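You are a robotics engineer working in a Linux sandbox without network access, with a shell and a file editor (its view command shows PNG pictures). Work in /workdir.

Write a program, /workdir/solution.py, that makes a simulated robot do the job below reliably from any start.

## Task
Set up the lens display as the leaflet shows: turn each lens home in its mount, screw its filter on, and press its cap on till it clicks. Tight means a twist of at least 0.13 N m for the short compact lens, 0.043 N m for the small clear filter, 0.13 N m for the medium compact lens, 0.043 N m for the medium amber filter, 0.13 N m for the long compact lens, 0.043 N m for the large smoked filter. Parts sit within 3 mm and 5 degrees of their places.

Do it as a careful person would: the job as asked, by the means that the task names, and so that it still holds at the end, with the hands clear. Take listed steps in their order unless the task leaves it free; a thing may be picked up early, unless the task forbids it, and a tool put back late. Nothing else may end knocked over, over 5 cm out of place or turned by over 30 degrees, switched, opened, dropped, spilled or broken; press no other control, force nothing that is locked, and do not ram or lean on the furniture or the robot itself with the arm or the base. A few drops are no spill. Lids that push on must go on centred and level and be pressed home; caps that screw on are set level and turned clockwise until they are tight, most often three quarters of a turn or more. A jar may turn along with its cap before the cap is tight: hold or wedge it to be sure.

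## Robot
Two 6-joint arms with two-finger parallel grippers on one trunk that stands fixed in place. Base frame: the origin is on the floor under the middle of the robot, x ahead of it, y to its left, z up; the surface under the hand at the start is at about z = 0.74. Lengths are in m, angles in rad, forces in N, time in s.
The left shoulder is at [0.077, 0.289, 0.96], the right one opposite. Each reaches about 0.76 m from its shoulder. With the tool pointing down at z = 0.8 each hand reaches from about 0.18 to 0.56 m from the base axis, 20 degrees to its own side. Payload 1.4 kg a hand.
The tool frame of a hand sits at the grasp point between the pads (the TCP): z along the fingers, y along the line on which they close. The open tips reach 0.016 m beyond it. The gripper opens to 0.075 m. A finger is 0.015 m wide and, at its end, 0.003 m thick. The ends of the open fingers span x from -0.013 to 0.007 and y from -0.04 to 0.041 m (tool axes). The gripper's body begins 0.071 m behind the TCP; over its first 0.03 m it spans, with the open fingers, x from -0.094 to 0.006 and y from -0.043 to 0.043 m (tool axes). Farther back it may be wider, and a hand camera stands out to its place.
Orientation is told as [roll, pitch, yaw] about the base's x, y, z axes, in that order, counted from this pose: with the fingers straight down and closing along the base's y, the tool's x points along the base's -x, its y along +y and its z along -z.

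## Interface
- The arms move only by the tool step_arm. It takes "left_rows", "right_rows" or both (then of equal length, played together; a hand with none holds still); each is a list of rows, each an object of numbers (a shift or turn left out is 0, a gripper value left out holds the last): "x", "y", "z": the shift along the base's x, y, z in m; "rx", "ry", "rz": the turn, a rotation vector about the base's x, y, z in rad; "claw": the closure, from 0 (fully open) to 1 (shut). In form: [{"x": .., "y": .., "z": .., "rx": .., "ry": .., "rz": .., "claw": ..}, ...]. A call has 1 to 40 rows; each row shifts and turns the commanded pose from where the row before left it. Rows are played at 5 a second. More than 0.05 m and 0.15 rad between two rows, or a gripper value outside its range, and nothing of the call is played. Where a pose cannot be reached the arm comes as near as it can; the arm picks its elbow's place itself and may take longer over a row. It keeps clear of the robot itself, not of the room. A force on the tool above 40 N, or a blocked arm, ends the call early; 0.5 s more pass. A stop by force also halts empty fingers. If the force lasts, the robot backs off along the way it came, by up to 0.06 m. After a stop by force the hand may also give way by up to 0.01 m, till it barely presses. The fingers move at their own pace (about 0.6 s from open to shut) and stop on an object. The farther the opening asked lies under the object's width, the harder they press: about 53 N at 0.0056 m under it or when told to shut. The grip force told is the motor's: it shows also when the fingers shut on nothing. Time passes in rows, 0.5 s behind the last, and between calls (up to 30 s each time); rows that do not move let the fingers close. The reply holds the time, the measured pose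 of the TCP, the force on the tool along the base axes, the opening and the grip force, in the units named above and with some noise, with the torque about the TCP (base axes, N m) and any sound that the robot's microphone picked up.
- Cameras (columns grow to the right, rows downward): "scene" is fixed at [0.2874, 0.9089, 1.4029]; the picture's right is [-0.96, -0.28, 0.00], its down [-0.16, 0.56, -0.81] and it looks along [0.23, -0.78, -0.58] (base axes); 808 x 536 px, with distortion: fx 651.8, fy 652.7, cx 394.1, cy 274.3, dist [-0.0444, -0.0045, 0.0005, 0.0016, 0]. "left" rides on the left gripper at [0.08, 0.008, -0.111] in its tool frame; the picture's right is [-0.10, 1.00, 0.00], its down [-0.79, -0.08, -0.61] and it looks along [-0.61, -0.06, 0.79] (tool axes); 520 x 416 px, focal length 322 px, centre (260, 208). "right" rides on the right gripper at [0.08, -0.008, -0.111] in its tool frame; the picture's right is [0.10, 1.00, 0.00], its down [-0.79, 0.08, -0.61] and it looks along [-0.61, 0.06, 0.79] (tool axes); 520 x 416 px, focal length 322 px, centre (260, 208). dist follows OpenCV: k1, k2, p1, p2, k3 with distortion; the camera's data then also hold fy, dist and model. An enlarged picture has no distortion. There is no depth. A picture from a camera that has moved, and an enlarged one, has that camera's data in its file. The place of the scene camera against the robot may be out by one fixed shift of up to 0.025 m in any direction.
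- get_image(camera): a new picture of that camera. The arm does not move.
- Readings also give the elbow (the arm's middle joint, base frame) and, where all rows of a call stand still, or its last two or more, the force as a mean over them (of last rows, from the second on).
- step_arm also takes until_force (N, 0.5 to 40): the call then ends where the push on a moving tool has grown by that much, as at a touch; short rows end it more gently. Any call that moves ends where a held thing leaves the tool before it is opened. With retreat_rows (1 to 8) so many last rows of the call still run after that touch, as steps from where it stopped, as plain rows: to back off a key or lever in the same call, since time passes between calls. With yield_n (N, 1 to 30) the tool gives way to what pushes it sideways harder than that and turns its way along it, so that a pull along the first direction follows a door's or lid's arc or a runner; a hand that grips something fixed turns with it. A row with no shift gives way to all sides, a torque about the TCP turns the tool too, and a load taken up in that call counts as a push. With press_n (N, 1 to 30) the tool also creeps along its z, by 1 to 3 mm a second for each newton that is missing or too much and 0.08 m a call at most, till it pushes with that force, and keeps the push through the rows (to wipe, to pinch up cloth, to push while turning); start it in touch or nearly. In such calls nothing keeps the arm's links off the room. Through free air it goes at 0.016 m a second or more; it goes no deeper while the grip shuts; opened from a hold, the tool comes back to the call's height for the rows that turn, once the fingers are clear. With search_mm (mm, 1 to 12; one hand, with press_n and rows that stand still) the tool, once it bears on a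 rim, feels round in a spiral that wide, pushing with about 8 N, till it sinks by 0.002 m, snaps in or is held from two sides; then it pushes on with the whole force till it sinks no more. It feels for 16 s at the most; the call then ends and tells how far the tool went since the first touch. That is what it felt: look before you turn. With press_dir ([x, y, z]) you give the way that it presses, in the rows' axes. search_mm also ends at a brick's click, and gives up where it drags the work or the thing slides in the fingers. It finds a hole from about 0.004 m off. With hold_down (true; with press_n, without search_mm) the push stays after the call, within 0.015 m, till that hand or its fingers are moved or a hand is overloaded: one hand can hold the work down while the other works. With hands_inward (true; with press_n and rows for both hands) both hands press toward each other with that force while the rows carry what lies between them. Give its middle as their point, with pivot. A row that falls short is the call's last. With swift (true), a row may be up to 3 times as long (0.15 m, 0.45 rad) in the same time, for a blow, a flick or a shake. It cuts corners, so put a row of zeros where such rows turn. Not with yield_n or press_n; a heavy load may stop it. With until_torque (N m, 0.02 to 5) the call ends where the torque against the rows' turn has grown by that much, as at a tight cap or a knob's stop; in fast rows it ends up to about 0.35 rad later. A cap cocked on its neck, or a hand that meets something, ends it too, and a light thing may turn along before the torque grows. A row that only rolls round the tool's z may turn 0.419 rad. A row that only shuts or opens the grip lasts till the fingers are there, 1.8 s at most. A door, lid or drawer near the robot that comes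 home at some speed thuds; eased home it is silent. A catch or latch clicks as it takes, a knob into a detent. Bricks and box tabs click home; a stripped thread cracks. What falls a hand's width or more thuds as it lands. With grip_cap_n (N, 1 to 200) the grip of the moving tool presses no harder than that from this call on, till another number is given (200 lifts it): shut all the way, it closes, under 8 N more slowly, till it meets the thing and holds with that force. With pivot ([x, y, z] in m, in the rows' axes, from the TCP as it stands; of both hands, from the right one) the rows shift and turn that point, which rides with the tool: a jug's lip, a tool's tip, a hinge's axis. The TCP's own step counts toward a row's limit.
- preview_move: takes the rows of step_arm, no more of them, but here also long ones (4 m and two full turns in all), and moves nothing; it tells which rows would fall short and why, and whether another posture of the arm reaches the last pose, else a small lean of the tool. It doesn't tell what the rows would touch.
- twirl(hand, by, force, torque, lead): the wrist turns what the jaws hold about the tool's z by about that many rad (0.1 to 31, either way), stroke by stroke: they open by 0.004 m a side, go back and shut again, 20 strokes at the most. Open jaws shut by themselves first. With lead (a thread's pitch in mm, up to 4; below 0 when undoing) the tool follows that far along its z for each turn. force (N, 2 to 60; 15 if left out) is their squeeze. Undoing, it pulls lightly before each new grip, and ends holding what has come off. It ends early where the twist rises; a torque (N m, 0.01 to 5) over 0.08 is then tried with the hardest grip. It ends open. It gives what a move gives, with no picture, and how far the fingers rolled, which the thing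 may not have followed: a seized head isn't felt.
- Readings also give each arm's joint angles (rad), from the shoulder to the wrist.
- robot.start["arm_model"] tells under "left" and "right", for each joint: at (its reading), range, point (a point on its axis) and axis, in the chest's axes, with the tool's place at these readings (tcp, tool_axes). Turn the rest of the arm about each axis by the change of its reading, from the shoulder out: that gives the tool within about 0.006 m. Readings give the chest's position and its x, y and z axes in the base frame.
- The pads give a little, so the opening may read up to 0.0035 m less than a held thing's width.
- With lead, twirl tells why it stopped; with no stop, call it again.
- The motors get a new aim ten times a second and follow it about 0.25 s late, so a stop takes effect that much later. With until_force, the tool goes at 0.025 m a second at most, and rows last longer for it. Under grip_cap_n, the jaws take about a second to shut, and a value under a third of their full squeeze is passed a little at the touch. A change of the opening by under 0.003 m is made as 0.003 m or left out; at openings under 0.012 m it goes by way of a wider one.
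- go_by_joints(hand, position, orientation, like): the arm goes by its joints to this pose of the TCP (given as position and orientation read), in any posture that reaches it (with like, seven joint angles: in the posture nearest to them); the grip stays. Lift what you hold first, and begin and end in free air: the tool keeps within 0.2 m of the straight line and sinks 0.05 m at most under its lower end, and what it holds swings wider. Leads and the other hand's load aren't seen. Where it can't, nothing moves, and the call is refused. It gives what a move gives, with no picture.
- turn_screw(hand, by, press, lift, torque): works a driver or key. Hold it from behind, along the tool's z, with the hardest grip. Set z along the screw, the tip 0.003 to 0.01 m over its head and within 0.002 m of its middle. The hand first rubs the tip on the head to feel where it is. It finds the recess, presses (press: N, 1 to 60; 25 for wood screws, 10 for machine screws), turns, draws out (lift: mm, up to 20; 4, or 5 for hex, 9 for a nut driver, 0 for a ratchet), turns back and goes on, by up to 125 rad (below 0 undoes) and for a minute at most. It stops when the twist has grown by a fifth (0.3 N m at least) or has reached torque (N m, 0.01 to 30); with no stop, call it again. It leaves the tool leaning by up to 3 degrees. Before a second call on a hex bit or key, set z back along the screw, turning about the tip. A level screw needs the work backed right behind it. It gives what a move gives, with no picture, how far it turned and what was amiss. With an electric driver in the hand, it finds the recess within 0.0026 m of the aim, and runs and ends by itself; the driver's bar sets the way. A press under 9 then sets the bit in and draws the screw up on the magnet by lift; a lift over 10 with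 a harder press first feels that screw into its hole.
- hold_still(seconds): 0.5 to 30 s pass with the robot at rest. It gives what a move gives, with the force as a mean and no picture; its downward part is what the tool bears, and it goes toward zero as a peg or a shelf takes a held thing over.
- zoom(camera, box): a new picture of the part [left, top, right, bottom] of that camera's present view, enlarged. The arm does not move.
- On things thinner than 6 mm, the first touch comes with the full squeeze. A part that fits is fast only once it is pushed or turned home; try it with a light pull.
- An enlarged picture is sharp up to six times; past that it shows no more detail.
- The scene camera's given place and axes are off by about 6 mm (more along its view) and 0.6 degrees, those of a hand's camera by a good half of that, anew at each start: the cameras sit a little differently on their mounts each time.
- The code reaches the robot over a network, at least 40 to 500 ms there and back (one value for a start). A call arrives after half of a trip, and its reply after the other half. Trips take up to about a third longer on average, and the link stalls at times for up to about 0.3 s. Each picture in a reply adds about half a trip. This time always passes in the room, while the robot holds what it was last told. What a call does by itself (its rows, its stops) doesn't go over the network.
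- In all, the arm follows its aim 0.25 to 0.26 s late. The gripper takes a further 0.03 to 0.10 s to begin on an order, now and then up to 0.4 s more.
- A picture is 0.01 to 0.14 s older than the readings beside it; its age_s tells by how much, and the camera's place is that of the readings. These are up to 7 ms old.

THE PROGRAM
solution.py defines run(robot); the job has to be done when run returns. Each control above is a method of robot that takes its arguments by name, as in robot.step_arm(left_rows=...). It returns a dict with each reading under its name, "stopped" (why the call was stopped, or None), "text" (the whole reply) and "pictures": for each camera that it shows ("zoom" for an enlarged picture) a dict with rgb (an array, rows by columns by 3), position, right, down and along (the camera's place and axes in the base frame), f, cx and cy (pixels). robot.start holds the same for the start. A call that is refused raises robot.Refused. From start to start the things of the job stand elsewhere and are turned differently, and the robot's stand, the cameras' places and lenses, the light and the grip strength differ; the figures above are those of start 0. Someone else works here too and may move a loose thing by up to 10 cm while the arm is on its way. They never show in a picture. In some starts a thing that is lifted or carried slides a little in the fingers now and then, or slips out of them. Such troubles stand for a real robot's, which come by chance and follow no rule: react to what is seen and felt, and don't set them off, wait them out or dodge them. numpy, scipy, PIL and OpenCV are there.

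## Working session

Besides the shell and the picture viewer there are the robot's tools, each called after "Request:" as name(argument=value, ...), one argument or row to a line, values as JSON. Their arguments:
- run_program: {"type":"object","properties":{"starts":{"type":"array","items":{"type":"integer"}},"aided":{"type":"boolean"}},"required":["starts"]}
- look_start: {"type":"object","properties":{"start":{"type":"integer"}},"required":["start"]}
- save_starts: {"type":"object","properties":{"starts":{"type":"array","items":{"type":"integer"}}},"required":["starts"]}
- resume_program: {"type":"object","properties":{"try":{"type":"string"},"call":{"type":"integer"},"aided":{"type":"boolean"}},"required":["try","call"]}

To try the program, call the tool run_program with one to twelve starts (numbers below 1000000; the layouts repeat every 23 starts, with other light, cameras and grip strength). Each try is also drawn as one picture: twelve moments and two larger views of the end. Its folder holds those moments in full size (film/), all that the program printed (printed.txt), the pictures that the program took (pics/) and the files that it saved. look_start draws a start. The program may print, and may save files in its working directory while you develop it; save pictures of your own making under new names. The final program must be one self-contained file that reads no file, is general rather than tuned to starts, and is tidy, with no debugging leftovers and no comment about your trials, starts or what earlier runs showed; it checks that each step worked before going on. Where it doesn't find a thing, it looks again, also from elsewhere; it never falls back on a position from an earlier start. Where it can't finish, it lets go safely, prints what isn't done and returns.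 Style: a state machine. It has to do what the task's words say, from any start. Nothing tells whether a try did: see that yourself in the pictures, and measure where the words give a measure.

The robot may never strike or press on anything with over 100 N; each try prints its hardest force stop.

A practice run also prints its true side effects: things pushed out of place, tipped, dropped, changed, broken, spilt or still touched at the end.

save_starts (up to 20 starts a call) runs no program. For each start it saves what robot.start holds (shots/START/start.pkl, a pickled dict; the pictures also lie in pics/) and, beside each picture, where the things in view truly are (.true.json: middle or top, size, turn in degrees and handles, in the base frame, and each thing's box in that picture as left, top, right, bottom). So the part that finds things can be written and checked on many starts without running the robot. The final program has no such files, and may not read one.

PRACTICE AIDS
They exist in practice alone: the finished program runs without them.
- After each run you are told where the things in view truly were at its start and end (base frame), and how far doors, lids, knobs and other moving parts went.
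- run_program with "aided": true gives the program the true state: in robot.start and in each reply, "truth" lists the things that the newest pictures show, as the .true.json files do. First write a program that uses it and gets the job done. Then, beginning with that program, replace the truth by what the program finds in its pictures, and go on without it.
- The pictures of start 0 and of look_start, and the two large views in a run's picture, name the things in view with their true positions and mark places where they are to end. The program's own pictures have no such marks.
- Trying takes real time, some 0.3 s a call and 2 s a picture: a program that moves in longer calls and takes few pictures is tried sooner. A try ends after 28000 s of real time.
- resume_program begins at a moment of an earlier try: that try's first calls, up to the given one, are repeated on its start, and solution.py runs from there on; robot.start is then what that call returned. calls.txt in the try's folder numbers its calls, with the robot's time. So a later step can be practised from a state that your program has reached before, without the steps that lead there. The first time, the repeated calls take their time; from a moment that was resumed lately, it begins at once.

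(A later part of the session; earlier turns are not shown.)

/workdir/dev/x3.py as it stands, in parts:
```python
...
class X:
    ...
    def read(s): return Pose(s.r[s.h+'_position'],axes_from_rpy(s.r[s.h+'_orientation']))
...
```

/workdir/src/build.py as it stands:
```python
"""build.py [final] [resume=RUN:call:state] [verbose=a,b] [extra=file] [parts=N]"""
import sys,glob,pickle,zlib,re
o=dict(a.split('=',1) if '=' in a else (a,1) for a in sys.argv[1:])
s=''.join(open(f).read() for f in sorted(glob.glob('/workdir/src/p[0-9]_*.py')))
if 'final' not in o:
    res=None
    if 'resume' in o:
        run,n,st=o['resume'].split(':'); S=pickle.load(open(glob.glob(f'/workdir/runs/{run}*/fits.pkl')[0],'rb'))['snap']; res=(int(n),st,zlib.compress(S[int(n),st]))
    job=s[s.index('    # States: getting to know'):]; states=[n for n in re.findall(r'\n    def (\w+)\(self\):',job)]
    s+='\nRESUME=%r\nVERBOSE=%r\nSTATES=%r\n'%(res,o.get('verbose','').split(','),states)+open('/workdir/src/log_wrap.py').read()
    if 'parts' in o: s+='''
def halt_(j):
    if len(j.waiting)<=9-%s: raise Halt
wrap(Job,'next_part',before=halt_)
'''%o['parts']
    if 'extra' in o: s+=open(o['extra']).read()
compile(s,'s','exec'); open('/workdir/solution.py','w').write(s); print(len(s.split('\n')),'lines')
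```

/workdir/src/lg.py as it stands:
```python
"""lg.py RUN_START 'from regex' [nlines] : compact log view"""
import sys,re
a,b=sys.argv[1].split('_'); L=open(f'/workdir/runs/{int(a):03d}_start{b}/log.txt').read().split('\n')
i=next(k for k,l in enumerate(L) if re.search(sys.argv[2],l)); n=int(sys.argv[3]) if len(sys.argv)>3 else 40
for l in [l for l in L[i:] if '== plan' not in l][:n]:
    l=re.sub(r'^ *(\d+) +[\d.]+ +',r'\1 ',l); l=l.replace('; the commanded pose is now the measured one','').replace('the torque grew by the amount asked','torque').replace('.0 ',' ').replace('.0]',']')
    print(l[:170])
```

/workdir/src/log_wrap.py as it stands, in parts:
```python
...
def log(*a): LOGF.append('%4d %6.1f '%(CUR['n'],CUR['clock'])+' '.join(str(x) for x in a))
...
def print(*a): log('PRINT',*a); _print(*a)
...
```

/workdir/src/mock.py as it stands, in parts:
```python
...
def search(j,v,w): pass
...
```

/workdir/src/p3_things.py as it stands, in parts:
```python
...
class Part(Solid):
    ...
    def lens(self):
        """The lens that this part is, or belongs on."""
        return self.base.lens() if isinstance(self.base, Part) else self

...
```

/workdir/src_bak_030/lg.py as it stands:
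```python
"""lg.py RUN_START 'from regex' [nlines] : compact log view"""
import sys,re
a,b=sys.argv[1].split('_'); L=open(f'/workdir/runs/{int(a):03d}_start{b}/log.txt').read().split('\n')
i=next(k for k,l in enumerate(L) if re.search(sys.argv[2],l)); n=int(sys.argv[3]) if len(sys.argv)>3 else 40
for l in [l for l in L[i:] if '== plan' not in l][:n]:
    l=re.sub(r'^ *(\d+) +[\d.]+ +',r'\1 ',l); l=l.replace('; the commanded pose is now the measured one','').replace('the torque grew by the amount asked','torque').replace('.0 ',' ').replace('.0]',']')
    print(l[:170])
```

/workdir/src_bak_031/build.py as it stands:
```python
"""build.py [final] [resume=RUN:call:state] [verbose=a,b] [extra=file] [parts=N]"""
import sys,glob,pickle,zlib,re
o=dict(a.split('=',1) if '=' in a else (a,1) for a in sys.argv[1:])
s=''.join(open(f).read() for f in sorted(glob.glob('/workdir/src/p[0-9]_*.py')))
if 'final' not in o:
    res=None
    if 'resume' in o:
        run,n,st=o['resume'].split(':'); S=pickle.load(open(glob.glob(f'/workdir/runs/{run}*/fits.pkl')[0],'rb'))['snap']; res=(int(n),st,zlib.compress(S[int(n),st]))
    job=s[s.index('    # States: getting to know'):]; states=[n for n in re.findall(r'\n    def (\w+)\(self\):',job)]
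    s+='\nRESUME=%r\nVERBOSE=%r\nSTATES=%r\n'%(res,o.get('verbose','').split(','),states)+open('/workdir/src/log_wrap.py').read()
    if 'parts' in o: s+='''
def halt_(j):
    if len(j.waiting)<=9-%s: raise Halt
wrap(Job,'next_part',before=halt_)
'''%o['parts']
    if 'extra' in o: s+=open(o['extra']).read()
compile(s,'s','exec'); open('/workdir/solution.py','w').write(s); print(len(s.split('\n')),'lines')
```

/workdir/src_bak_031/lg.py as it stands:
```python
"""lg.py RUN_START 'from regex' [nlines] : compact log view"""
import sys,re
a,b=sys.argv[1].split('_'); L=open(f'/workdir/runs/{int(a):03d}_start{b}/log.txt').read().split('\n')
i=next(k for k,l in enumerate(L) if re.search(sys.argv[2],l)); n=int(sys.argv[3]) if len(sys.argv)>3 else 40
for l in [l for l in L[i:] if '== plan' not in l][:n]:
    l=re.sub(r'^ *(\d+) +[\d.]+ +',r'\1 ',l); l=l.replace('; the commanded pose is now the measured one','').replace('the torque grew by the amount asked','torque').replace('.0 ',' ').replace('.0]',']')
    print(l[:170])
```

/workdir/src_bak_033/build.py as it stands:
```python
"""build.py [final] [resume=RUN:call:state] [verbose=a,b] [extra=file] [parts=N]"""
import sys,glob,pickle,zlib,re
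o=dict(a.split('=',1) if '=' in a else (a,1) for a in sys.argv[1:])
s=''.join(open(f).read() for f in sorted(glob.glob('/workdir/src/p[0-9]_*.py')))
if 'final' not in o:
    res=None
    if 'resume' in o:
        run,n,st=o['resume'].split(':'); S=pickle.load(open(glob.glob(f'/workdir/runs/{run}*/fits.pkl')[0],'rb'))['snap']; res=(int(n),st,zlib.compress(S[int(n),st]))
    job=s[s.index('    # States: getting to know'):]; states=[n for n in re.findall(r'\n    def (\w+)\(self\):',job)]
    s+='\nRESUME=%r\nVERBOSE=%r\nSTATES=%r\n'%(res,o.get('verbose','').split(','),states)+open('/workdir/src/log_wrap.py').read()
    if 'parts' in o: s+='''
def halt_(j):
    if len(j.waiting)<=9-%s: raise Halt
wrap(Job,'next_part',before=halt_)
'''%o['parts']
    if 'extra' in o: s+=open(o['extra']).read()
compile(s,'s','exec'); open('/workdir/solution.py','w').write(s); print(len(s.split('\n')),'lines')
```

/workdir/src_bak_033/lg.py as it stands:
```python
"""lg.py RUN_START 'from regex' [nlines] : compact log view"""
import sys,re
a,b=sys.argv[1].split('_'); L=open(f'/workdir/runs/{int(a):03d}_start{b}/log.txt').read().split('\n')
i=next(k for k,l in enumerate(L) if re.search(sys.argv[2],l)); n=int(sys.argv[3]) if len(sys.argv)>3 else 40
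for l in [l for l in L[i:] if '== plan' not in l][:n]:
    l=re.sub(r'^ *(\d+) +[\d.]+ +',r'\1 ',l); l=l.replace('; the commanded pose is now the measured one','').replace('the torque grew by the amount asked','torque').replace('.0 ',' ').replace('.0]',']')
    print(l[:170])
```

View /workdir/v/a.png

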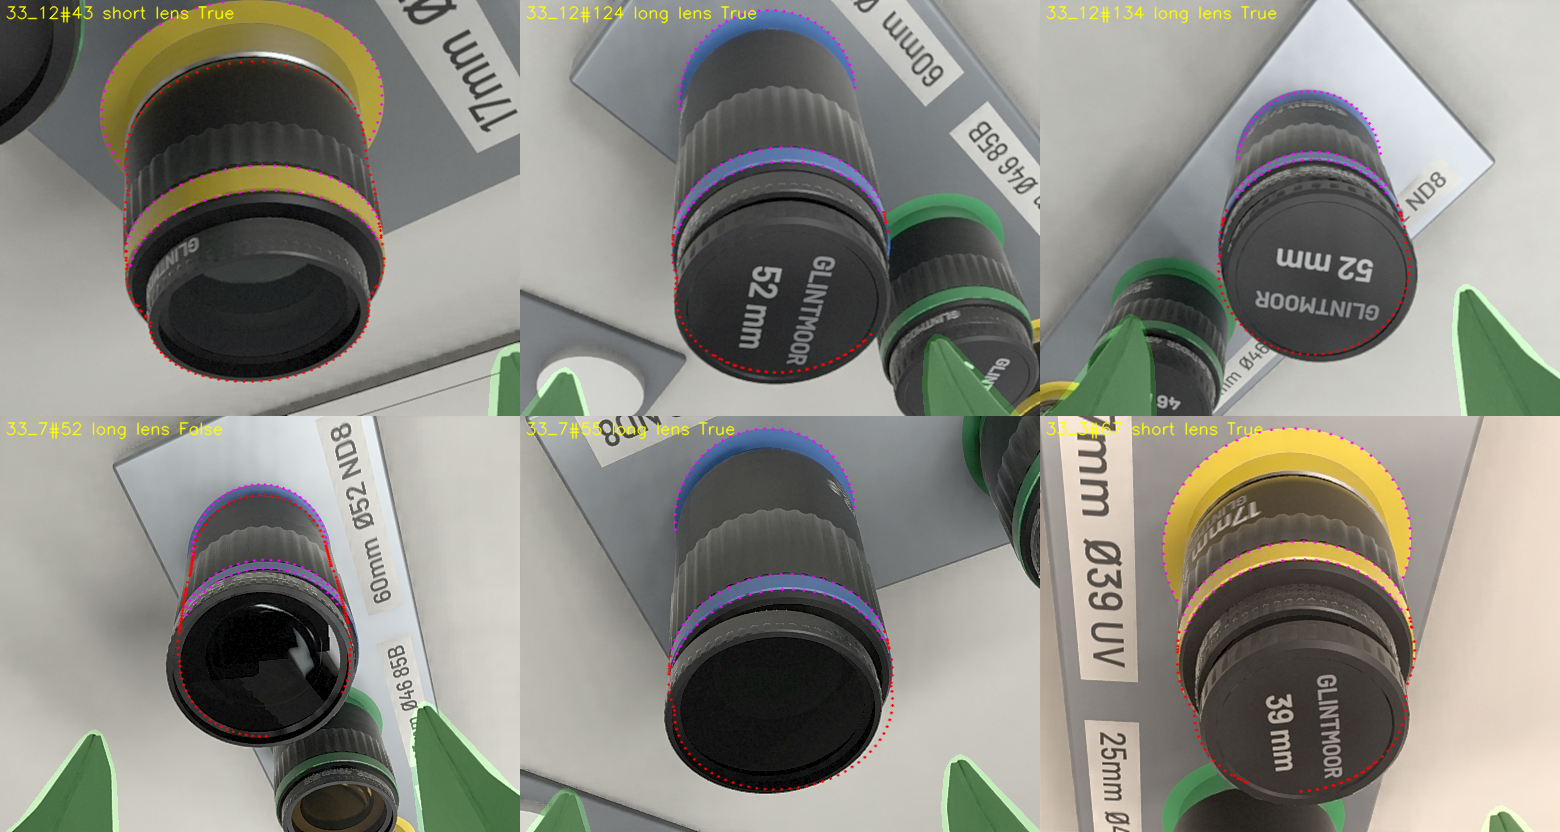

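```bash
cd /workdir/src; python lg.py 33_7 '== insert smoked' 12; python lg.py 33_12 '== insert large' 16; python lg.py 33_3 '== insert small cap' 15; cat > t36.py <<'EOF'
import re,glob,sys,numpy as np
for d in sorted(glob.glob(f'/workdir/runs/{sys.argv[1]}_start*')):
    L=open(d+'/log.txt').read().split('\n'); final={}
    for l in L:
        m=re.search(r'== next_part (\w+) lens.*true \[(.*?)\]',l)
        if m: final[m[1]]=np.array([float(x) for x in m[2].split()])
    key={'short':'short','clear':'short','small':'short','medium':'medium','amber':'medium','long':'long','smoked':'long','large':'long'}; out=[]
    for i,l in enumerate(L):
        m=re.search(r'== (\w+) (\w+) (\w+) (\w+)',l)
        if m: st=m
        if 'bite' in l: lean=l.split()[-1]
        m=re.search(r'settle .* calls (\d+)',l)
        if m: calls=m[1]
        m=re.search(r'lower \[(.*?)\].*true \[(.*?)\]',l)
        if m and st[1]=='insert' and st[3]!='lens':
            e=np.array([float(x) for x in m[2].split()])-final[key[st[2]]]; nx=next(x for x in L[i:] if '==' in x); nx2=[x for x in L[i:] if '==' in x][1]
            a=[float(x) for x in m[1].split()]
            out.append('%s%s%s(%.1f,%.1f|%.0f,%.0f)%s'%(st[3][0],st[4][0],lean,a[0],a[1],e[0],e[1],'X' if 'inspect' in nx2 or 'recover' in nx2 else ''))
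    print(d[-3:],' '.join(out))
EOF
python t36.py 033
```

```text
669 == insert smoked filter right [486.6 -232.9 751.4] true [472 -230 804] tilt 1 yaw -64.0
673 match#49 smoked filter held OK 0.82 33 d [-2.6 -1.7 -1.2] tilt 0.4
673 bite [-2.9] lean 15
676 match#50 long lens  OK 0.96 97 d [0.3 -2.7 -0.8] tilt 0.5
679 rest calls 2 [0.6 -0.7 0.3]
680 match#51 long lens  OK 0.96 99 d [0.7 -0.9 1] tilt 0.5
688 settle [0.7 1.8 2.8] -> [-0.7 0.1 -0.9] rot 0.3 calls 7
693 lower [-0 0.2 -5.4] rot 0.2 calls 5 true [407 42 844] tilt 0 yaw -24.0
696 == tighten smoked filter right [414.6 43.2 839] true [408 42 841] tilt 1 yaw -25.0
702 match#52 long lens  FAIL 0.42 90 d [2.8 6.6 -15.2] tilt 1.4
702 PRINT smoked filter: it is not to be seen on its seat
702 == recover smoked filter left [414.6 43.2 839] true [408 42 841] tilt 1 yaw -25.0
1195 == insert large cap right [467.1 -111.8 757.2] true [462 -110 802] tilt 1 yaw -70.0
1199 match#119 large cap held OK 1.00 62 d [-0.4 -0.2 0.8] tilt 0.3
1199 bite [-5.5] lean 15
1199 over_seat shift [-13.8 -19.6 0]
1202 match#120 long lens  OK 0.97 83 d [3.5 -1.8 0.8] tilt 0.2
1202 over_seat shift [-9.1 -13.1 0]
1205 match#121 long lens  OK 0.92 133 d [-0.7 -0.2 0.6] tilt 0.3
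1223 settle [-1.3 -1.3 0.3] -> [-0.3 -0.9 -1.7] rot 0.3 calls 17
1226 lower [0.3 0 0.2] rot 0.2 calls 3 true [413 51 848] tilt 0 yaw -50.0
1226 == press_on large cap right [414.7 45.3 848] true [413 51 848] tilt 0 yaw -50.0
1227 press [-0. -0. -7.] moved [0.7 -0.8 0] rot 0.2 F [-0.1, 0.8, 8.5] gap [53.2]
1228 press [ -0.  -0. -10.] moved [0.8 -1 -0.7] rot 0.4 F [-0.7, -0.6, 8.2] gap [53.2]
1229 press [ -0.  -0. -13.] moved [1 -1.7 -1.2] rot 0.7 F [-0.3, -1.2, 10.6] gap [53.2]
1233 == inspect large cap right [414.7 45.3 848] true [414 50 848] tilt 2 yaw -50.0
1239 match#122 long lens  OK 0.59 151 d [0 -0.7 -4.7] tilt 0.4
1241 match#123 long lens  OK 0.69 95 d [-1.1 0.7 2.2] tilt 0.4
1053 == insert small cap right [571.1 -196.5 755.2] true [565 -192 802] tilt 1 yaw -76.0
1057 match#62 small cap held OK 1.00 86 d [-0.1 0.2 0.8] tilt 0.8
1057 bite [-6] lean 20
1060 match#63 short lens  OK 0.89 126 d [0.4 -3.6 -0.5] tilt 0.4
1063 match#64 short lens  OK 0.86 159 d [0.4 -0.9 1.8] tilt 0.4
1081 settle [-1.6 -0.1 -2.1] -> [0.4 -0.4 -1.4] rot 0.4 calls 17
1084 lower [0.3 1.4 -0.4] rot 0.5 calls 3 true [312 171 810] tilt 1 yaw -26.0
1084 == press_on small cap right [311.1 168.4 810.4] true [312 171 810] tilt 1 yaw -26.0
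1085 press [-0. -0. -7.] moved [0.1 -0.2 -0.3] rot 0.1 F [0.0, 0.7, 8.2] gap [40.4]
1086 press [ -0.  -0. -10.] moved [-0.5 -0.2 -0.8] rot 0.2 F [0.8, 0.3, 10.8] gap [40.4]
1087 press [ -0.  -0. -13.] moved [-0 -1.1 -1.7] rot 0.3 F [-0.6, -0.8, 10.3] gap [40.4]
1091 == inspect small cap right [311.1 168.4 810.4] true [312 170 810] tilt 2 yaw -26.0
1095 sync moved [-0.6 -2.2 -0.1] lead [ 0.7 -0.3  0.7 -0.8  0.4  0.5] [ 0.2 -0.4  0.7 -0.7  0.3  0.2]
1097 match#65 short lens  OK 0.67 121 d [-1 1.7 -2] tilt 0.1
1099 match#66 short lens  OK 0.73 115 d [0.2 -0.1 -0.2] tilt 0.1
t11 fr36(-0.7,-0.0|-1,0) fl9(0.2,0.3|0,-1) fl24(-0.7,-0.0|0,0) cl30(-0.3,-0.9|0,0)X cr37(-0.3,1.0|0,0) cl15(0.0,-0.3|0,0)X
t12 fl29(-0.7,-0.2|0,0)X fl24(-1.1,-0.0|0,0) fr15(0.4,0.4|0,0) cr31(0.3,-0.5|0,0) cr15(0.3,0.0|1,-1)X cl6(-0.0,-0.0|-1,3)X
t13 fl5(-0.2,-0.4|-1,0) fl30(-0.5,0.2|0,0)X fr26(0.4,-1.2|0,0) cl25(0.0,1.1|-1,0) cr37(1.2,-1.0|0,1) cr26(0.0,1.0|0,1)
t14 fr19(0.1,0.7|0,-1) fr35(-1.1,-0.0|0,0) fl39(-0.6,-0.4|1,0)X cr20(0.4,-0.0|0,0) cr36(0.7,-1.1|0,1) cl40(1.3,1.2|1,0)X
t15 fl1(0.2,0.1|0,0) fl24(-0.2,0.0|0,0) fr36(-1.2,0.5|0,0)X cl1(0.5,-0.6|0,0) cr41(-0.5,-0.1|1,0) cr36(0.1,-0.1|0,0)
t17 fr4(0.1,0.3|0,0) fr21(-0.9,-0.2|0,0) fr35(-0.9,-0.2|1,0) cr5(0.1,0.3|1,0) cr20(-0.7,1.2|1,0)X cr36(-0.1,0.2|1,0)
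t19 fr31(-0.8,-0.8|0,0) fr15(-1.0,0.1|0,0) fr5(-1.0,0.5|0,-1) cr31(-0.3,0.3|1,0) cr15(0.1,0.2|0,0) cr5(0.1,0.5|0,0)
rt2 fr34(-0.3,0.2|0,-1) fl19(-0.1,-0.6|0,0) fr31(-0.9,-0.0|0,0) cl35(-0.1,-0.2|0,-1) cr31(-0.6,0.2|0,0) cl20(0.0,-0.2|1,0)
t21 fr10(-0.4,-0.2|0,0) fl9(-0.2,-0.3|0,0) fl24(-0.3,-0.1|0,0) cr10(-0.4,0.9|0,0) cr25(-0.6,0.1|0,0)X cl9(-0.0,-0.0|0,0)
rt3 fr20(-0.3,-0.7|0,0) fr20(-0.8,0.4|0,-1) fr25(-0.3,-0.1|0,-1) cr20(0.3,1.4|2,1)X cl2(0.3,-0.8|-1,0)X cr30(0.0,-0.0|0,0) cr26(0.9,-0.4|0,0)X
rt4 fr4(-0.3,0.7|0,1) fr10(-1.1,0.5|0,0) fr20(-0.6,-0.1|0,0) cr5(-0.3,0.1|0,1) cr9(-0.1,0.2|0,1) cr20(-0.6,0.4|0,0)X
rt7 fl5(0.2,-0.1|0,1) fr30(-0.0,-0.5|0,0) fr15(-0.0,0.2|-1,-3)X fl9(-0.6,-0.2|0,0) cl5(0.2,-0.1|0,1) cr30(1.4,-0.3|1,0)X cr15(0.4,-0.8|0,1)
```

```bash
cd /workdir/src; python lg.py 33_15 '== find long' 42 | grep -v "rest calls\|sync"; ls /workdir/runs/033_start15/pics | wc -l; grep -h "lower \[" /workdir/runs/033_start*/log.txt -A1 | grep -B1 "tighten.*filter" | grep lower | sed -E 's/.*lower \[[^ ]+ [^ ]+ ([^]]+)\].*/\1/' | sort -n | tr '\n' ' '; echo;  grep -h "lower \[" /workdir/runs/033_start*/log.txt -A1 | grep -B1 "press_on" | grep lower | sed -E 's/.*lower \[[^ ]+ [^ ]+ ([^]]+)\].*/\1/' | sort -n | tr '\n' ' '; echo; grep -h "lower \[" /workdir/runs/033_start*/log.txt -A1 | grep -B1 "tighten.*lens" | grep lower | sed -E 's/.*lower \[[^ ]+ [^ ]+ ([^]]+)\].*/\1/' | sort -n | tr '\n' ' '; echo; grep -h "lower \[" /workdir/runs/033_start*/log.txt -A1 | grep -B1 "withdraw" | grep lower | sed -E 's/.*lower \[[^ ]+ [^ ]+ ([^]]+)\].*/\1/' | sort -n | tr '\n' ' '
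```

```text
224 == find long lens left [690.7 528.4 759] true [681 513 769] tilt 90 yaw -92.0
229 search#16 long lens [683.3 525.9 767.4][-0.01  1.    0.01] true [681 513 769] tilt 90 yaw -92.0
229 == roll long lens left [683.3 525.9 767.4] true [681 513 769] tilt 90 yaw -92.0
233 match#17 long lens  OK 0.76 83 d [0.1 -0.4 -0.9] tilt 1.1
237 settle [-4.4 -0 2.6] -> [3.2 -0.6 2.8] rot 0.2 calls 2
241 lower [0.6 -0.8 -1.1] rot 0.1 calls 4 
243 == roll long lens left [660.7 525.7 767] true [649 514 769] tilt 90 yaw 178.0
247 match#18 long lens  OK 0.74 81 d [-10.5 -4.3 0.8] tilt 0.6
251 settle [-1.1 -0.1 6] -> [1 1.5 3.2] rot 0.2 calls 2
254 lower [0.6 -2 3.6] rot 0.4 calls 3 
256 move left lean 130 cost 6.4 [427.6 552.4 769][ 0.7 -0.7  0. ] spots 91
256 == pick long lens left [627.7 521.8 768] true [649 514 769] tilt 90 yaw 179.0
260 match#19 long lens  OK 0.67 120 d [22.1 2.6 1.3] tilt 0.7
260 move left lean 130 cost 8 [427.6 552.4 769][ 0.7 -0.7  0. ] spots 91
260 == pick long lens left [650 524.4 769] true [649 514 769] tilt 90 yaw 179.0
264 match#20 long lens  OK 0.79 132 d [0.5 -0.9 0.6] tilt 0.4
268 settle [0.8 -2.5 2.9] -> [0.9 -1.9 1.7] rot 0.4 calls 3
272 match#21 long lens  OK 0.50 67 d [-0.7 3.1 -2.6] tilt 2.2
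286 settle [-0.7 -4.9 8.3] -> [0.3 2.3 1.1] rot 0.4 calls 14
287 grip [57.1] 31.4 moved [3.4 -0.8 1.3]
288 == carry long lens left [650.6 526.5 768.3] true [616 506 772] tilt 92 yaw 179.0
292 match#22 long lens held OK 0.94 114 d [-0 -0 2.5] tilt 2.0
292 bite [-88.6] lean 129
292 == set_down long lens left [399.9 580.6 820.8] true [401 573 817] tilt 88 yaw 45.0
296 lower [-0.1 0.4 -0.4] rot 0.3 calls 3 true [400 573 769] tilt 90 yaw 44.0
299 move left lean 50 cost 3.5 [480 620 818][0. 0. 1.] spots 75
299 == pick long lens left [399.8 580.4 771.4] true [396 569 769] tilt 90 yaw 44.0
303 match#23 long lens  OK 0.91 179 d [-4.5 -3 0.6] tilt 0.4
306 settle [-2.1 -2.4 -8] -> [-0.5 -0.1 1.5] rot 0.2 calls 2
309 match#24 long lens  OK 0.92 178 d [-2.2 1.9 -0] tilt 0.2
311 settle [4.4 -2.4 5.1] -> [0.6 -1.2 -0.3] rot 0.1 calls 2
312 grip [57.1] 31.7 moved [0.7 0.1 -0.2]
313 == carry long lens left [393.1 579.3 771.8] true [393 568 811] tilt 90 yaw 44.0
317 match#25 long lens held OK 0.80 90 d [0.4 0.2 1.3] tilt 0.4
317 bite [-52.4] lean 50
317 == set_down long lens left [478.8 619.1 830.2] true [481 610 829] tilt 1 yaw 165.0
321 lower [-0.8 -0.8 -3] rot 0.3 calls 3 true [481 610 779] tilt 0 yaw 165.0
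324 move left lean 24 cost 0.4 seat spots 82
324 == pick long lens left [479.3 619.3 779] true [481 610 779] tilt 0 yaw 165.0
328 match#26 long lens  OK 0.95 196 d [1.5 -0.8 1.1] tilt 0.3
206
-5.4 -3.5 -3.4 -2.9 -2.8 -2.7 -2.6 -2.6 -2.2 -2.0 -2.0 -1.9 -1.9 -1.8 -1.7 -1.6 -1.6 -1.5 -1.4 -1.3 -1.2 -1.2 -1.2 -1.2 -1.2 -1.1 -1.1 -1.0 -0.9 -0.9 -0.8 -0.8 -0.7 -0.7 -0.6 -0.5 -0.4 
-2.7 -2.7 -2.0 -1.7 -1.5 -1.4 -1.0 -0.9 -0.9 -0.7 -0.7 -0.6 -0.6 -0.5 -0.4 -0.4 -0.4 -0.3 -0.3 -0.3 -0.2 -0.2 -0.2 -0.0 -0.0 -0.0 -0.0 0.1 0.1 0.2 0.2 0.3 0.4 0.4 0.4 0.5 1.3 
-1.6 -1.5 -1.5 -1.3 -1.3 -1.2 -1.1 -1.0 -1.0 -0.9 -0.9 -0.9 -0.9 -0.8 -0.7 -0.7 -0.6 -0.6 -0.6 -0.6 -0.6 -0.6 -0.5 -0.5 -0.4 -0.4 -0.3 -0.3 -0.3 -0.2 -0.2 -0.2 -0.1 -0.1 0.4 0.9 
3.1 4.3 4.8 4.9 4.9 5.1 5.1 5.4 
```

```bash
cd /workdir/src; wc -l p*.py log_wrap.py build.py; cat p5*.py
```

```text
   167 p1_geometry.py
   234 p2_vision.py
   282 p3_things.py
   186 p4_finders.py
   296 p5_arm.py
   188 p6_plans.py
   700 p7_job.py
   132 log_wrap.py
    17 build.py
  2202 total


# ---------------------------------------------------------------------------------------------------------------
# One arm: its corrected readings, its camera and its moves
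# ---------------------------------------------------------------------------------------------------------------

class Trouble(Exception):
    """A step did not work; the message says how."""


OPEN = 0.075
STIFFNESS = np.array([80, 80, 80, 10, 10, 10.0])
BACKLASH = np.array([0.17, 0.55, 0.25, 0.3, 0.25, 0.3]) * DEG
MOST_LEAD = BACKLASH + 1.3 * DEG
LIFT = np.array([0, -1, 0.25, 0.75, 0, 0])
BODY = np.concatenate([
    np.stack(grid([-0.088, -0.044, 0], [-0.04, 0, 0.04], [-0.077, -0.098], [0.007]), 1),
    [[0.08, 0, -0.111, 0.022], [0.045, 0, -0.125, 0.014], [0.01, 0, -0.135, 0.014],
     [-0.044, 0, -0.125, 0.036], [-0.044, 0, -0.17, 0.04]]])


def eased(count):
    """Fractions of a move that starts and ends gently."""
    return 0.5 - 0.5 * np.cos(np.arange(1, count + 1) * math.pi / count)


def wrench(force=(0, 0, 0), torque=(0, 0, 0)):
    return np.concatenate([force, torque]).astype(float)


def wrist_sag(q):
    return np.multiply.outer(0.02 * np.sin(q[..., 1:4].sum(-1)), np.eye(6)[3])


class Arm:
    """Joint angles `q` are as the motors read them; poses are corrected by the calibration."""

    def __init__(self, robot, hand):
        self.robot, self.hand = robot, hand
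        self.offsets, self.shift = np.zeros(6), np.zeros(3)
        self.held = self.hold = self.sound = None
        self.note(robot.start)
        self.aim, self.load = self.q, wrench()
        picture = robot.start["pictures"][hand]
        self.mount = forward(hand, self.q).inverse() @ camera_of(picture)
        self.white, self.first_picture = white_of(picture["rgb"]), picture

    # Readings

    def note(self, reply):
        self.reply = reply
        roll, pitch, yaw = reply[self.hand + "_orientation"]
        axes = turn(UP, yaw) @ turn(Y, pitch) @ turn(X, roll) @ FINGERS_DOWN
        self.q = inverse(self.hand, Pose(reply[self.hand + "_position"], axes))
        self.gap, self.twist = reply[self.hand + "_finger_gap"], reply[self.hand + "_wrist_torque"][2]
        for line in reply["text"].splitlines():
            if line.startswith("heard:"):
                self.sound = line.split()[-1]

    def pose_at(self, q):
        return forward(self.hand, q + self.offsets + wrist_sag(q)).shifted(self.shift)

    def joints(self, pose):
        q = inverse(self.hand, pose.shifted(-self.shift))
        return q - self.offsets - wrist_sag(q)

    def within_reach(self, pose):
        return np.clip(self.joints(pose), JOINT_LOW + np.eye(6)[2] * 0.15, JOINT_HIGH)

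    @property
    def pose(self):
        return self.pose_at(self.q)

    def heading_to(self, point):
        return math.atan2(*(point - SHOULDER[self.hand])[1::-1])

    # Pictures

    def view_of(self, picture, q, gap):
        tool = self.pose_at(q)
        return View(picture, tool @ self.mount, self.white, [tool @ s for s in Fingers(gap).screens(0.0012)])

    def outlook(self, q):
        """What the camera would have in view at these joint angles; only the geometry of it holds."""
        return self.view_of(self.first_picture, q, self.gap)

    def rest(self):
        """Waits till the joints have stopped creeping, for a picture is a little older than the readings."""
        for _ in range(5):
            before = self.pose
            self.note(self.robot.hold_still(seconds=0.5))
            if length(self.pose.p - before.p) < 0.0005:
                return

    def picture(self, box=None):
        if box is None:
            return self.robot.get_image(camera=self.hand)["pictures"][self.hand]
        return self.robot.zoom(camera=self.hand, box=box)["pictures"]["zoom"]

    def look(self, points=None, margin=0.0):
        """A view, enlarged round the points if there are any."""
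        self.rest()
        box = None if points is None else box_round(self.outlook(self.q), points, margin)
        return self.view_of(self.picture(box), self.q, self.gap)

    # Commands

    def sync(self):
        """Gives the aim as a whole pose, for the robot's sum of the rows drifts away from it."""
        pose = forward(self.hand, self.aim)
        angles = Rotation.from_matrix(pose.R @ FINGERS_DOWN).as_euler("xyz")
        self.note(self.robot.go_by_joints(hand=self.hand, position=pose.p.tolist(), orientation=angles.tolist(),
                                          like=self.reply[self.hand + "_joint angles"]))
        if self.reply["stopped"]:
            self.aim, self.load = self.q, wrench()

    def send(self, aims, gap=None, **options):
        """Plays joint aims as rows. Gives the reason if the robot stopped early."""
        aims = np.array([self.aim, *aims])
        poses, rows = forward(self.hand, aims), []
        for step, swings in zip(poses[:-1].gap_to(poses[1:]), np.abs(np.diff(aims, axis=0))):
            count = int(max(length(step[:3]) / 0.049, length(step[3:]) / 0.149, swings.max() / 0.16)) + 1
            rows += [dict(zip(("x", "y", "z", "rx", "ry", "rz"), (step / count).tolist())) for _ in range(count)]
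        if gap is not None:
            rows[0]["claw"] = float(np.clip(1 - gap / OPEN, 0, 1))
        for first in range(0, len(rows), 40):
            self.note(self.robot.step_arm(**{self.hand + "_rows": rows[first:first + 40]}, **options))
            if self.reply["stopped"]:
                self.aim, self.load = self.q, wrench()
                return self.reply["stopped"]
        self.aim = aims[-1]
        return None

    def give(self, q, load):
        """How far the soft joints must be led to exert this wrench."""
        return (jacobian(self.hand, q).swapaxes(-1, -2) @ load[..., None])[..., 0] / STIFFNESS

    def play(self, path, load=None, **options):
        """Follows joint angles, leading each joint by its backlash and by what the load needs."""
        load = wrench() if load is None else load
        if self.held is not None and not self.held.seated:
            load = load + wrench(UP * self.held.weight)
        side = np.clip((self.aim - self.q - self.give(self.q, self.load)) / BACKLASH, -1, 1)
        ramp = np.minimum(np.arange(1, len(path) + 1) / min(3, len(path)), 1)[:, None]
        aims = path + self.give(path, self.load + (load - self.load) * ramp)
        for aim, step in zip(aims, np.diff([self.q, *path], axis=0)):
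            side = np.clip(side + step / 0.002, -1, 1)
            aim += BACKLASH * side
        self.load = load
        return self.send(aims, **options)

    def follow(self, poses, load=None, **options):
        return self.play(self.within_reach(poses), load, **options)

    def line(self, goal, pace=0.015, load=None, **options):
        """A straight move of about `pace` metres a row."""
        start = self.pose
        step = start.gap_to(goal)
        count = int(max(length(step[:3]) / pace, length(step[3:]) / 0.07)) + 1
        return self.follow(start.moved(eased(count)[:, None] * step), load, **options)

    def nudge(self, goal, point):
        """One correction towards the goal that leaves alone the joints whose move would hardly matter."""
        lead, steady = self.aim - self.q, self.give(self.q, self.load)
        error = (self.pose @ Pose(point)).gap_to(goal @ Pose(point))
        error[2] *= 0.7 if error[2] < -0.003 else 1
        weights = np.array([1, 1, 0.7, 0.05, 0.05, 0.02])
        damping = np.array([0.12, 0.08, 0.05, 0.015, 0.015, 0.02]) * (1 if length(error[:3]) < 0.0025 else 0.1)
        J = jacobian(self.hand, self.q)
        J[:3] += np.cross(J[3:].T, self.pose.R @ point).T
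        J *= weights[:, None]
        step = np.linalg.solve(J.T @ J + np.diag(damping ** 2), J.T @ (error * weights))
        step *= np.abs(step) * length(J.T) > 0.00025
        way = np.sign(step)
        lead = np.where(way != 0, steady + way * np.maximum(way * (lead - steady), BACKLASH), lead)
        lead = np.clip(lead, steady - MOST_LEAD, steady + MOST_LEAD)
        count = int(length(error[:3]) / 0.004) + 1
        return self.send([self.q + lead + step * (k + 1) / count for k in range(count)])

    def settle(self, goal, across, height, point=np.zeros(3)):
        """Corrects till this point of the tool rests where the goal has it, within limits that widen if the joints
        keep sticking and slipping. Once there, the joints' lead is taken off, or they would creep on."""
        resting = False
        for tries in range(36):
            error, slack = goal @ point - self.pose @ point, max(1, tries / 12) * (1.3 if resting else 1)
            there = length(error[:2]) < across * slack and abs(error[2]) < height * math.sqrt(slack)
            if there and resting:
                return
            if self.press(self.load, rows=1) if there else self.nudge(goal, point):
                break
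            resting = there
        raise Trouble("the hand does not get to its place")

    def lower(self, goal, push):
        """Goes down to the goal and on till something bears the hand, and pushes on that."""
        self.line(goal, pace=0.003)
        for load in (wrench(), wrench(UP * -push)):
            for _ in range(6):
                height = self.pose.p[2]
                self.follow(goal.shifted(np.outer(height - goal.p[2] - np.array([0.0015, 0.003]), UP)), load)
                if height - self.pose.p[2] < 0.0012:
                    break

    def press(self, load, rows=2, at=None):
        """Exerts a wrench where the hand is, or at the given pose."""
        q = self.q if at is None else self.joints(at)
        before, self.load = self.load, load
        return self.send([q + self.give(q, before + (load - before) * (k + 1) / rows) for k in range(rows)])

    def placing(self, target):
        """The tool pose, nearest to the present one, that gives the held part the target's place and axis."""
        now = self.pose @ self.hold
        return Pose(target.p, rot(swing(now.axis, target.axis)) @ now.R) @ self.hold.inverse()

    def set_gap(self, gap, squeeze=None):
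        options = {} if squeeze is None else {"grip_cap_n": squeeze}
        self.send([self.aim], gap, **options)

    # Keeping clear

    def clearances(self, tools, gap, obstacles, carried=None):
        """Least distances of the fingers and of the rest of the hand from each obstacle."""
        thin = Fingers(gap).points() if carried is None else np.concatenate([Fingers(gap).points(), carried])
        fingers, body = tools @ thin, tools @ BODY[:, :3]
        return (np.stack([thing.distance(fingers).min(-1) for thing in obstacles], -1),
                np.stack([(thing.distance(body) - BODY[:, 3]).min(-1) for thing in obstacles], -1))

    def travel(self, goal, obstacles, gap=None):
        """Goes to a pose by the joints, in as flat an arch as clears the obstacles."""
        end = self.within_reach(goal)
        s = np.linspace(0, 1, 41)[:, None]
        arch = np.sin(np.minimum(np.minimum(s, 1 - s) / 0.35, 1) * math.pi / 2)
        lifts = np.array([0, 0.05, 0.1, 0.16, 0.24, 0.34, 0.46, 0.6])
        paths = self.q + s * (end - self.q) + lifts[:, None, None] * arch * LIFT
        paths[..., 3] = np.minimum(paths[..., 3], max(JOINT_HIGH[3] - 0.05, self.q[3], end[3]))
        tools = self.pose_at(paths)
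        carried = None if self.held is None else self.hold @ self.held.hull()
        clear = np.minimum(*self.clearances(tools, max(self.gap, gap or 0), obstacles, carried))
        from_start, from_end = (length(tools.p[0] - tools.p[0, k])[:, None] for k in (0, -1))
        wanted = np.minimum(0.035, np.minimum(clear[0, 0] + 0.25 * from_start, clear[0, -1] + 0.25 * from_end))
        best = (np.maximum(wanted - 0.003 - clear, 0).max((1, 2)) + 0.01 * lifts).argmin()
        steps = tools[best, :-1].gap_to(tools[best, 1:])
        time = np.cumsum([0, *np.maximum(length(steps[:, :3]) / 0.028, length(steps[:, 3:]) / 0.085)])
        moments = eased(int(time[-1]) + 2) * time[-1]
        if self.play(np.stack([np.interp(moments, time, q) for q in paths[best].T], 1), gap=gap):
            raise Trouble(f"the {self.hand} arm was stopped on its way ({self.reply['stopped']})")
        self.sync()


def box_round(view, points, margin):
    """A box of the picture's shape round the pixels of the points, with a margin in metres."""
    uv = view.project(points)
    low, high = uv.min(0), uv.max(0)
    size = high - low + 2 * margin * view.scale(points.mean(0))
    size = view.size * np.clip((size / view.size).max(), 1 / 6, 1)
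    corner = np.clip((low + high - size) / 2, 0, view.size - size)
    return [int(round(value)) for value in (*corner, *(corner + size))]


def calibrate_camera(arm, pictures):
    """Finds where the camera sits, from pictures of the open fingers."""
    fingers = Fingers(OPEN)
    views = [View(picture, arm.mount, arm.white) for picture in pictures]
    guesses = [slide(view, fingers, Pose(arm.mount.axis * depth), 0.008)[1]
               for view in views for depth in (-0.008, 0, 0.008)]
    spread = (0.005, 0.005, 0.005, 0.002, 0.002, 0.002)
    fit = max((fit_pose(views, fingers, guess, (0.002, 0.001, 0.0006), spread, prior=Pose()) for guess in guesses),
              key=Fit.count)
    if fit.share() < 0.5:
        raise Trouble(f"the {arm.hand} camera does not show the fingers")
    arm.mount = fit.pose.inverse() @ arm.mount


def calibrate_joints(arms, rail, sights):
    """Finds the offsets of the arms' readings, and the rail's place, from sights of the rail in many postures.

    A sight is an arm, its joint readings, the rail's pose in its tool frame and that pose's covariance.
    """
    spread = np.array([*np.array([0.8, 0.6, 0.6, 2, 1.3, 2.2]) * DEG, 0.01, 0.01, 0.01, 0.005, 0.005, 0.005])
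    mounts, guess = [arm.mount for arm in arms], rail.pose
    weights = [np.linalg.cholesky(np.linalg.inv(covariance)).T for *_, covariance in sights]

    def errors(x):
        rail.pose = Pose([guess.p[0] + x[-3], guess.p[1] + x[-2], TABLE], turn(UP, x[-1]) @ guess.R)
        parts = []
        for arm, mount, own in zip(arms, mounts, x[:-3].reshape(-1, 12)):
            arm.offsets, arm.shift, arm.mount = own[:6], own[6:9], Pose(R=rot(own[9:])) @ mount
            parts.append(own / spread)
            mine = [(sight, weight) for sight, weight in zip(sights, weights) if sight[0] is arm]
            for (_, q, seen, _), weight in mine:
                tool = arm.pose_at(q)
                parts.append(weight @ (tool @ Pose(R=rot(own[9:])) @ seen).gap_to(rail.pose))
                parts.append((tool.p - forward(arm.hand, q).p) / (0.008 * math.sqrt(len(mine))))
        return np.concatenate(parts)

    errors(least_squares(errors, np.zeros(12 * len(arms) + 3), loss="soft_l1", f_scale=2, x_scale=0.01).x)
```

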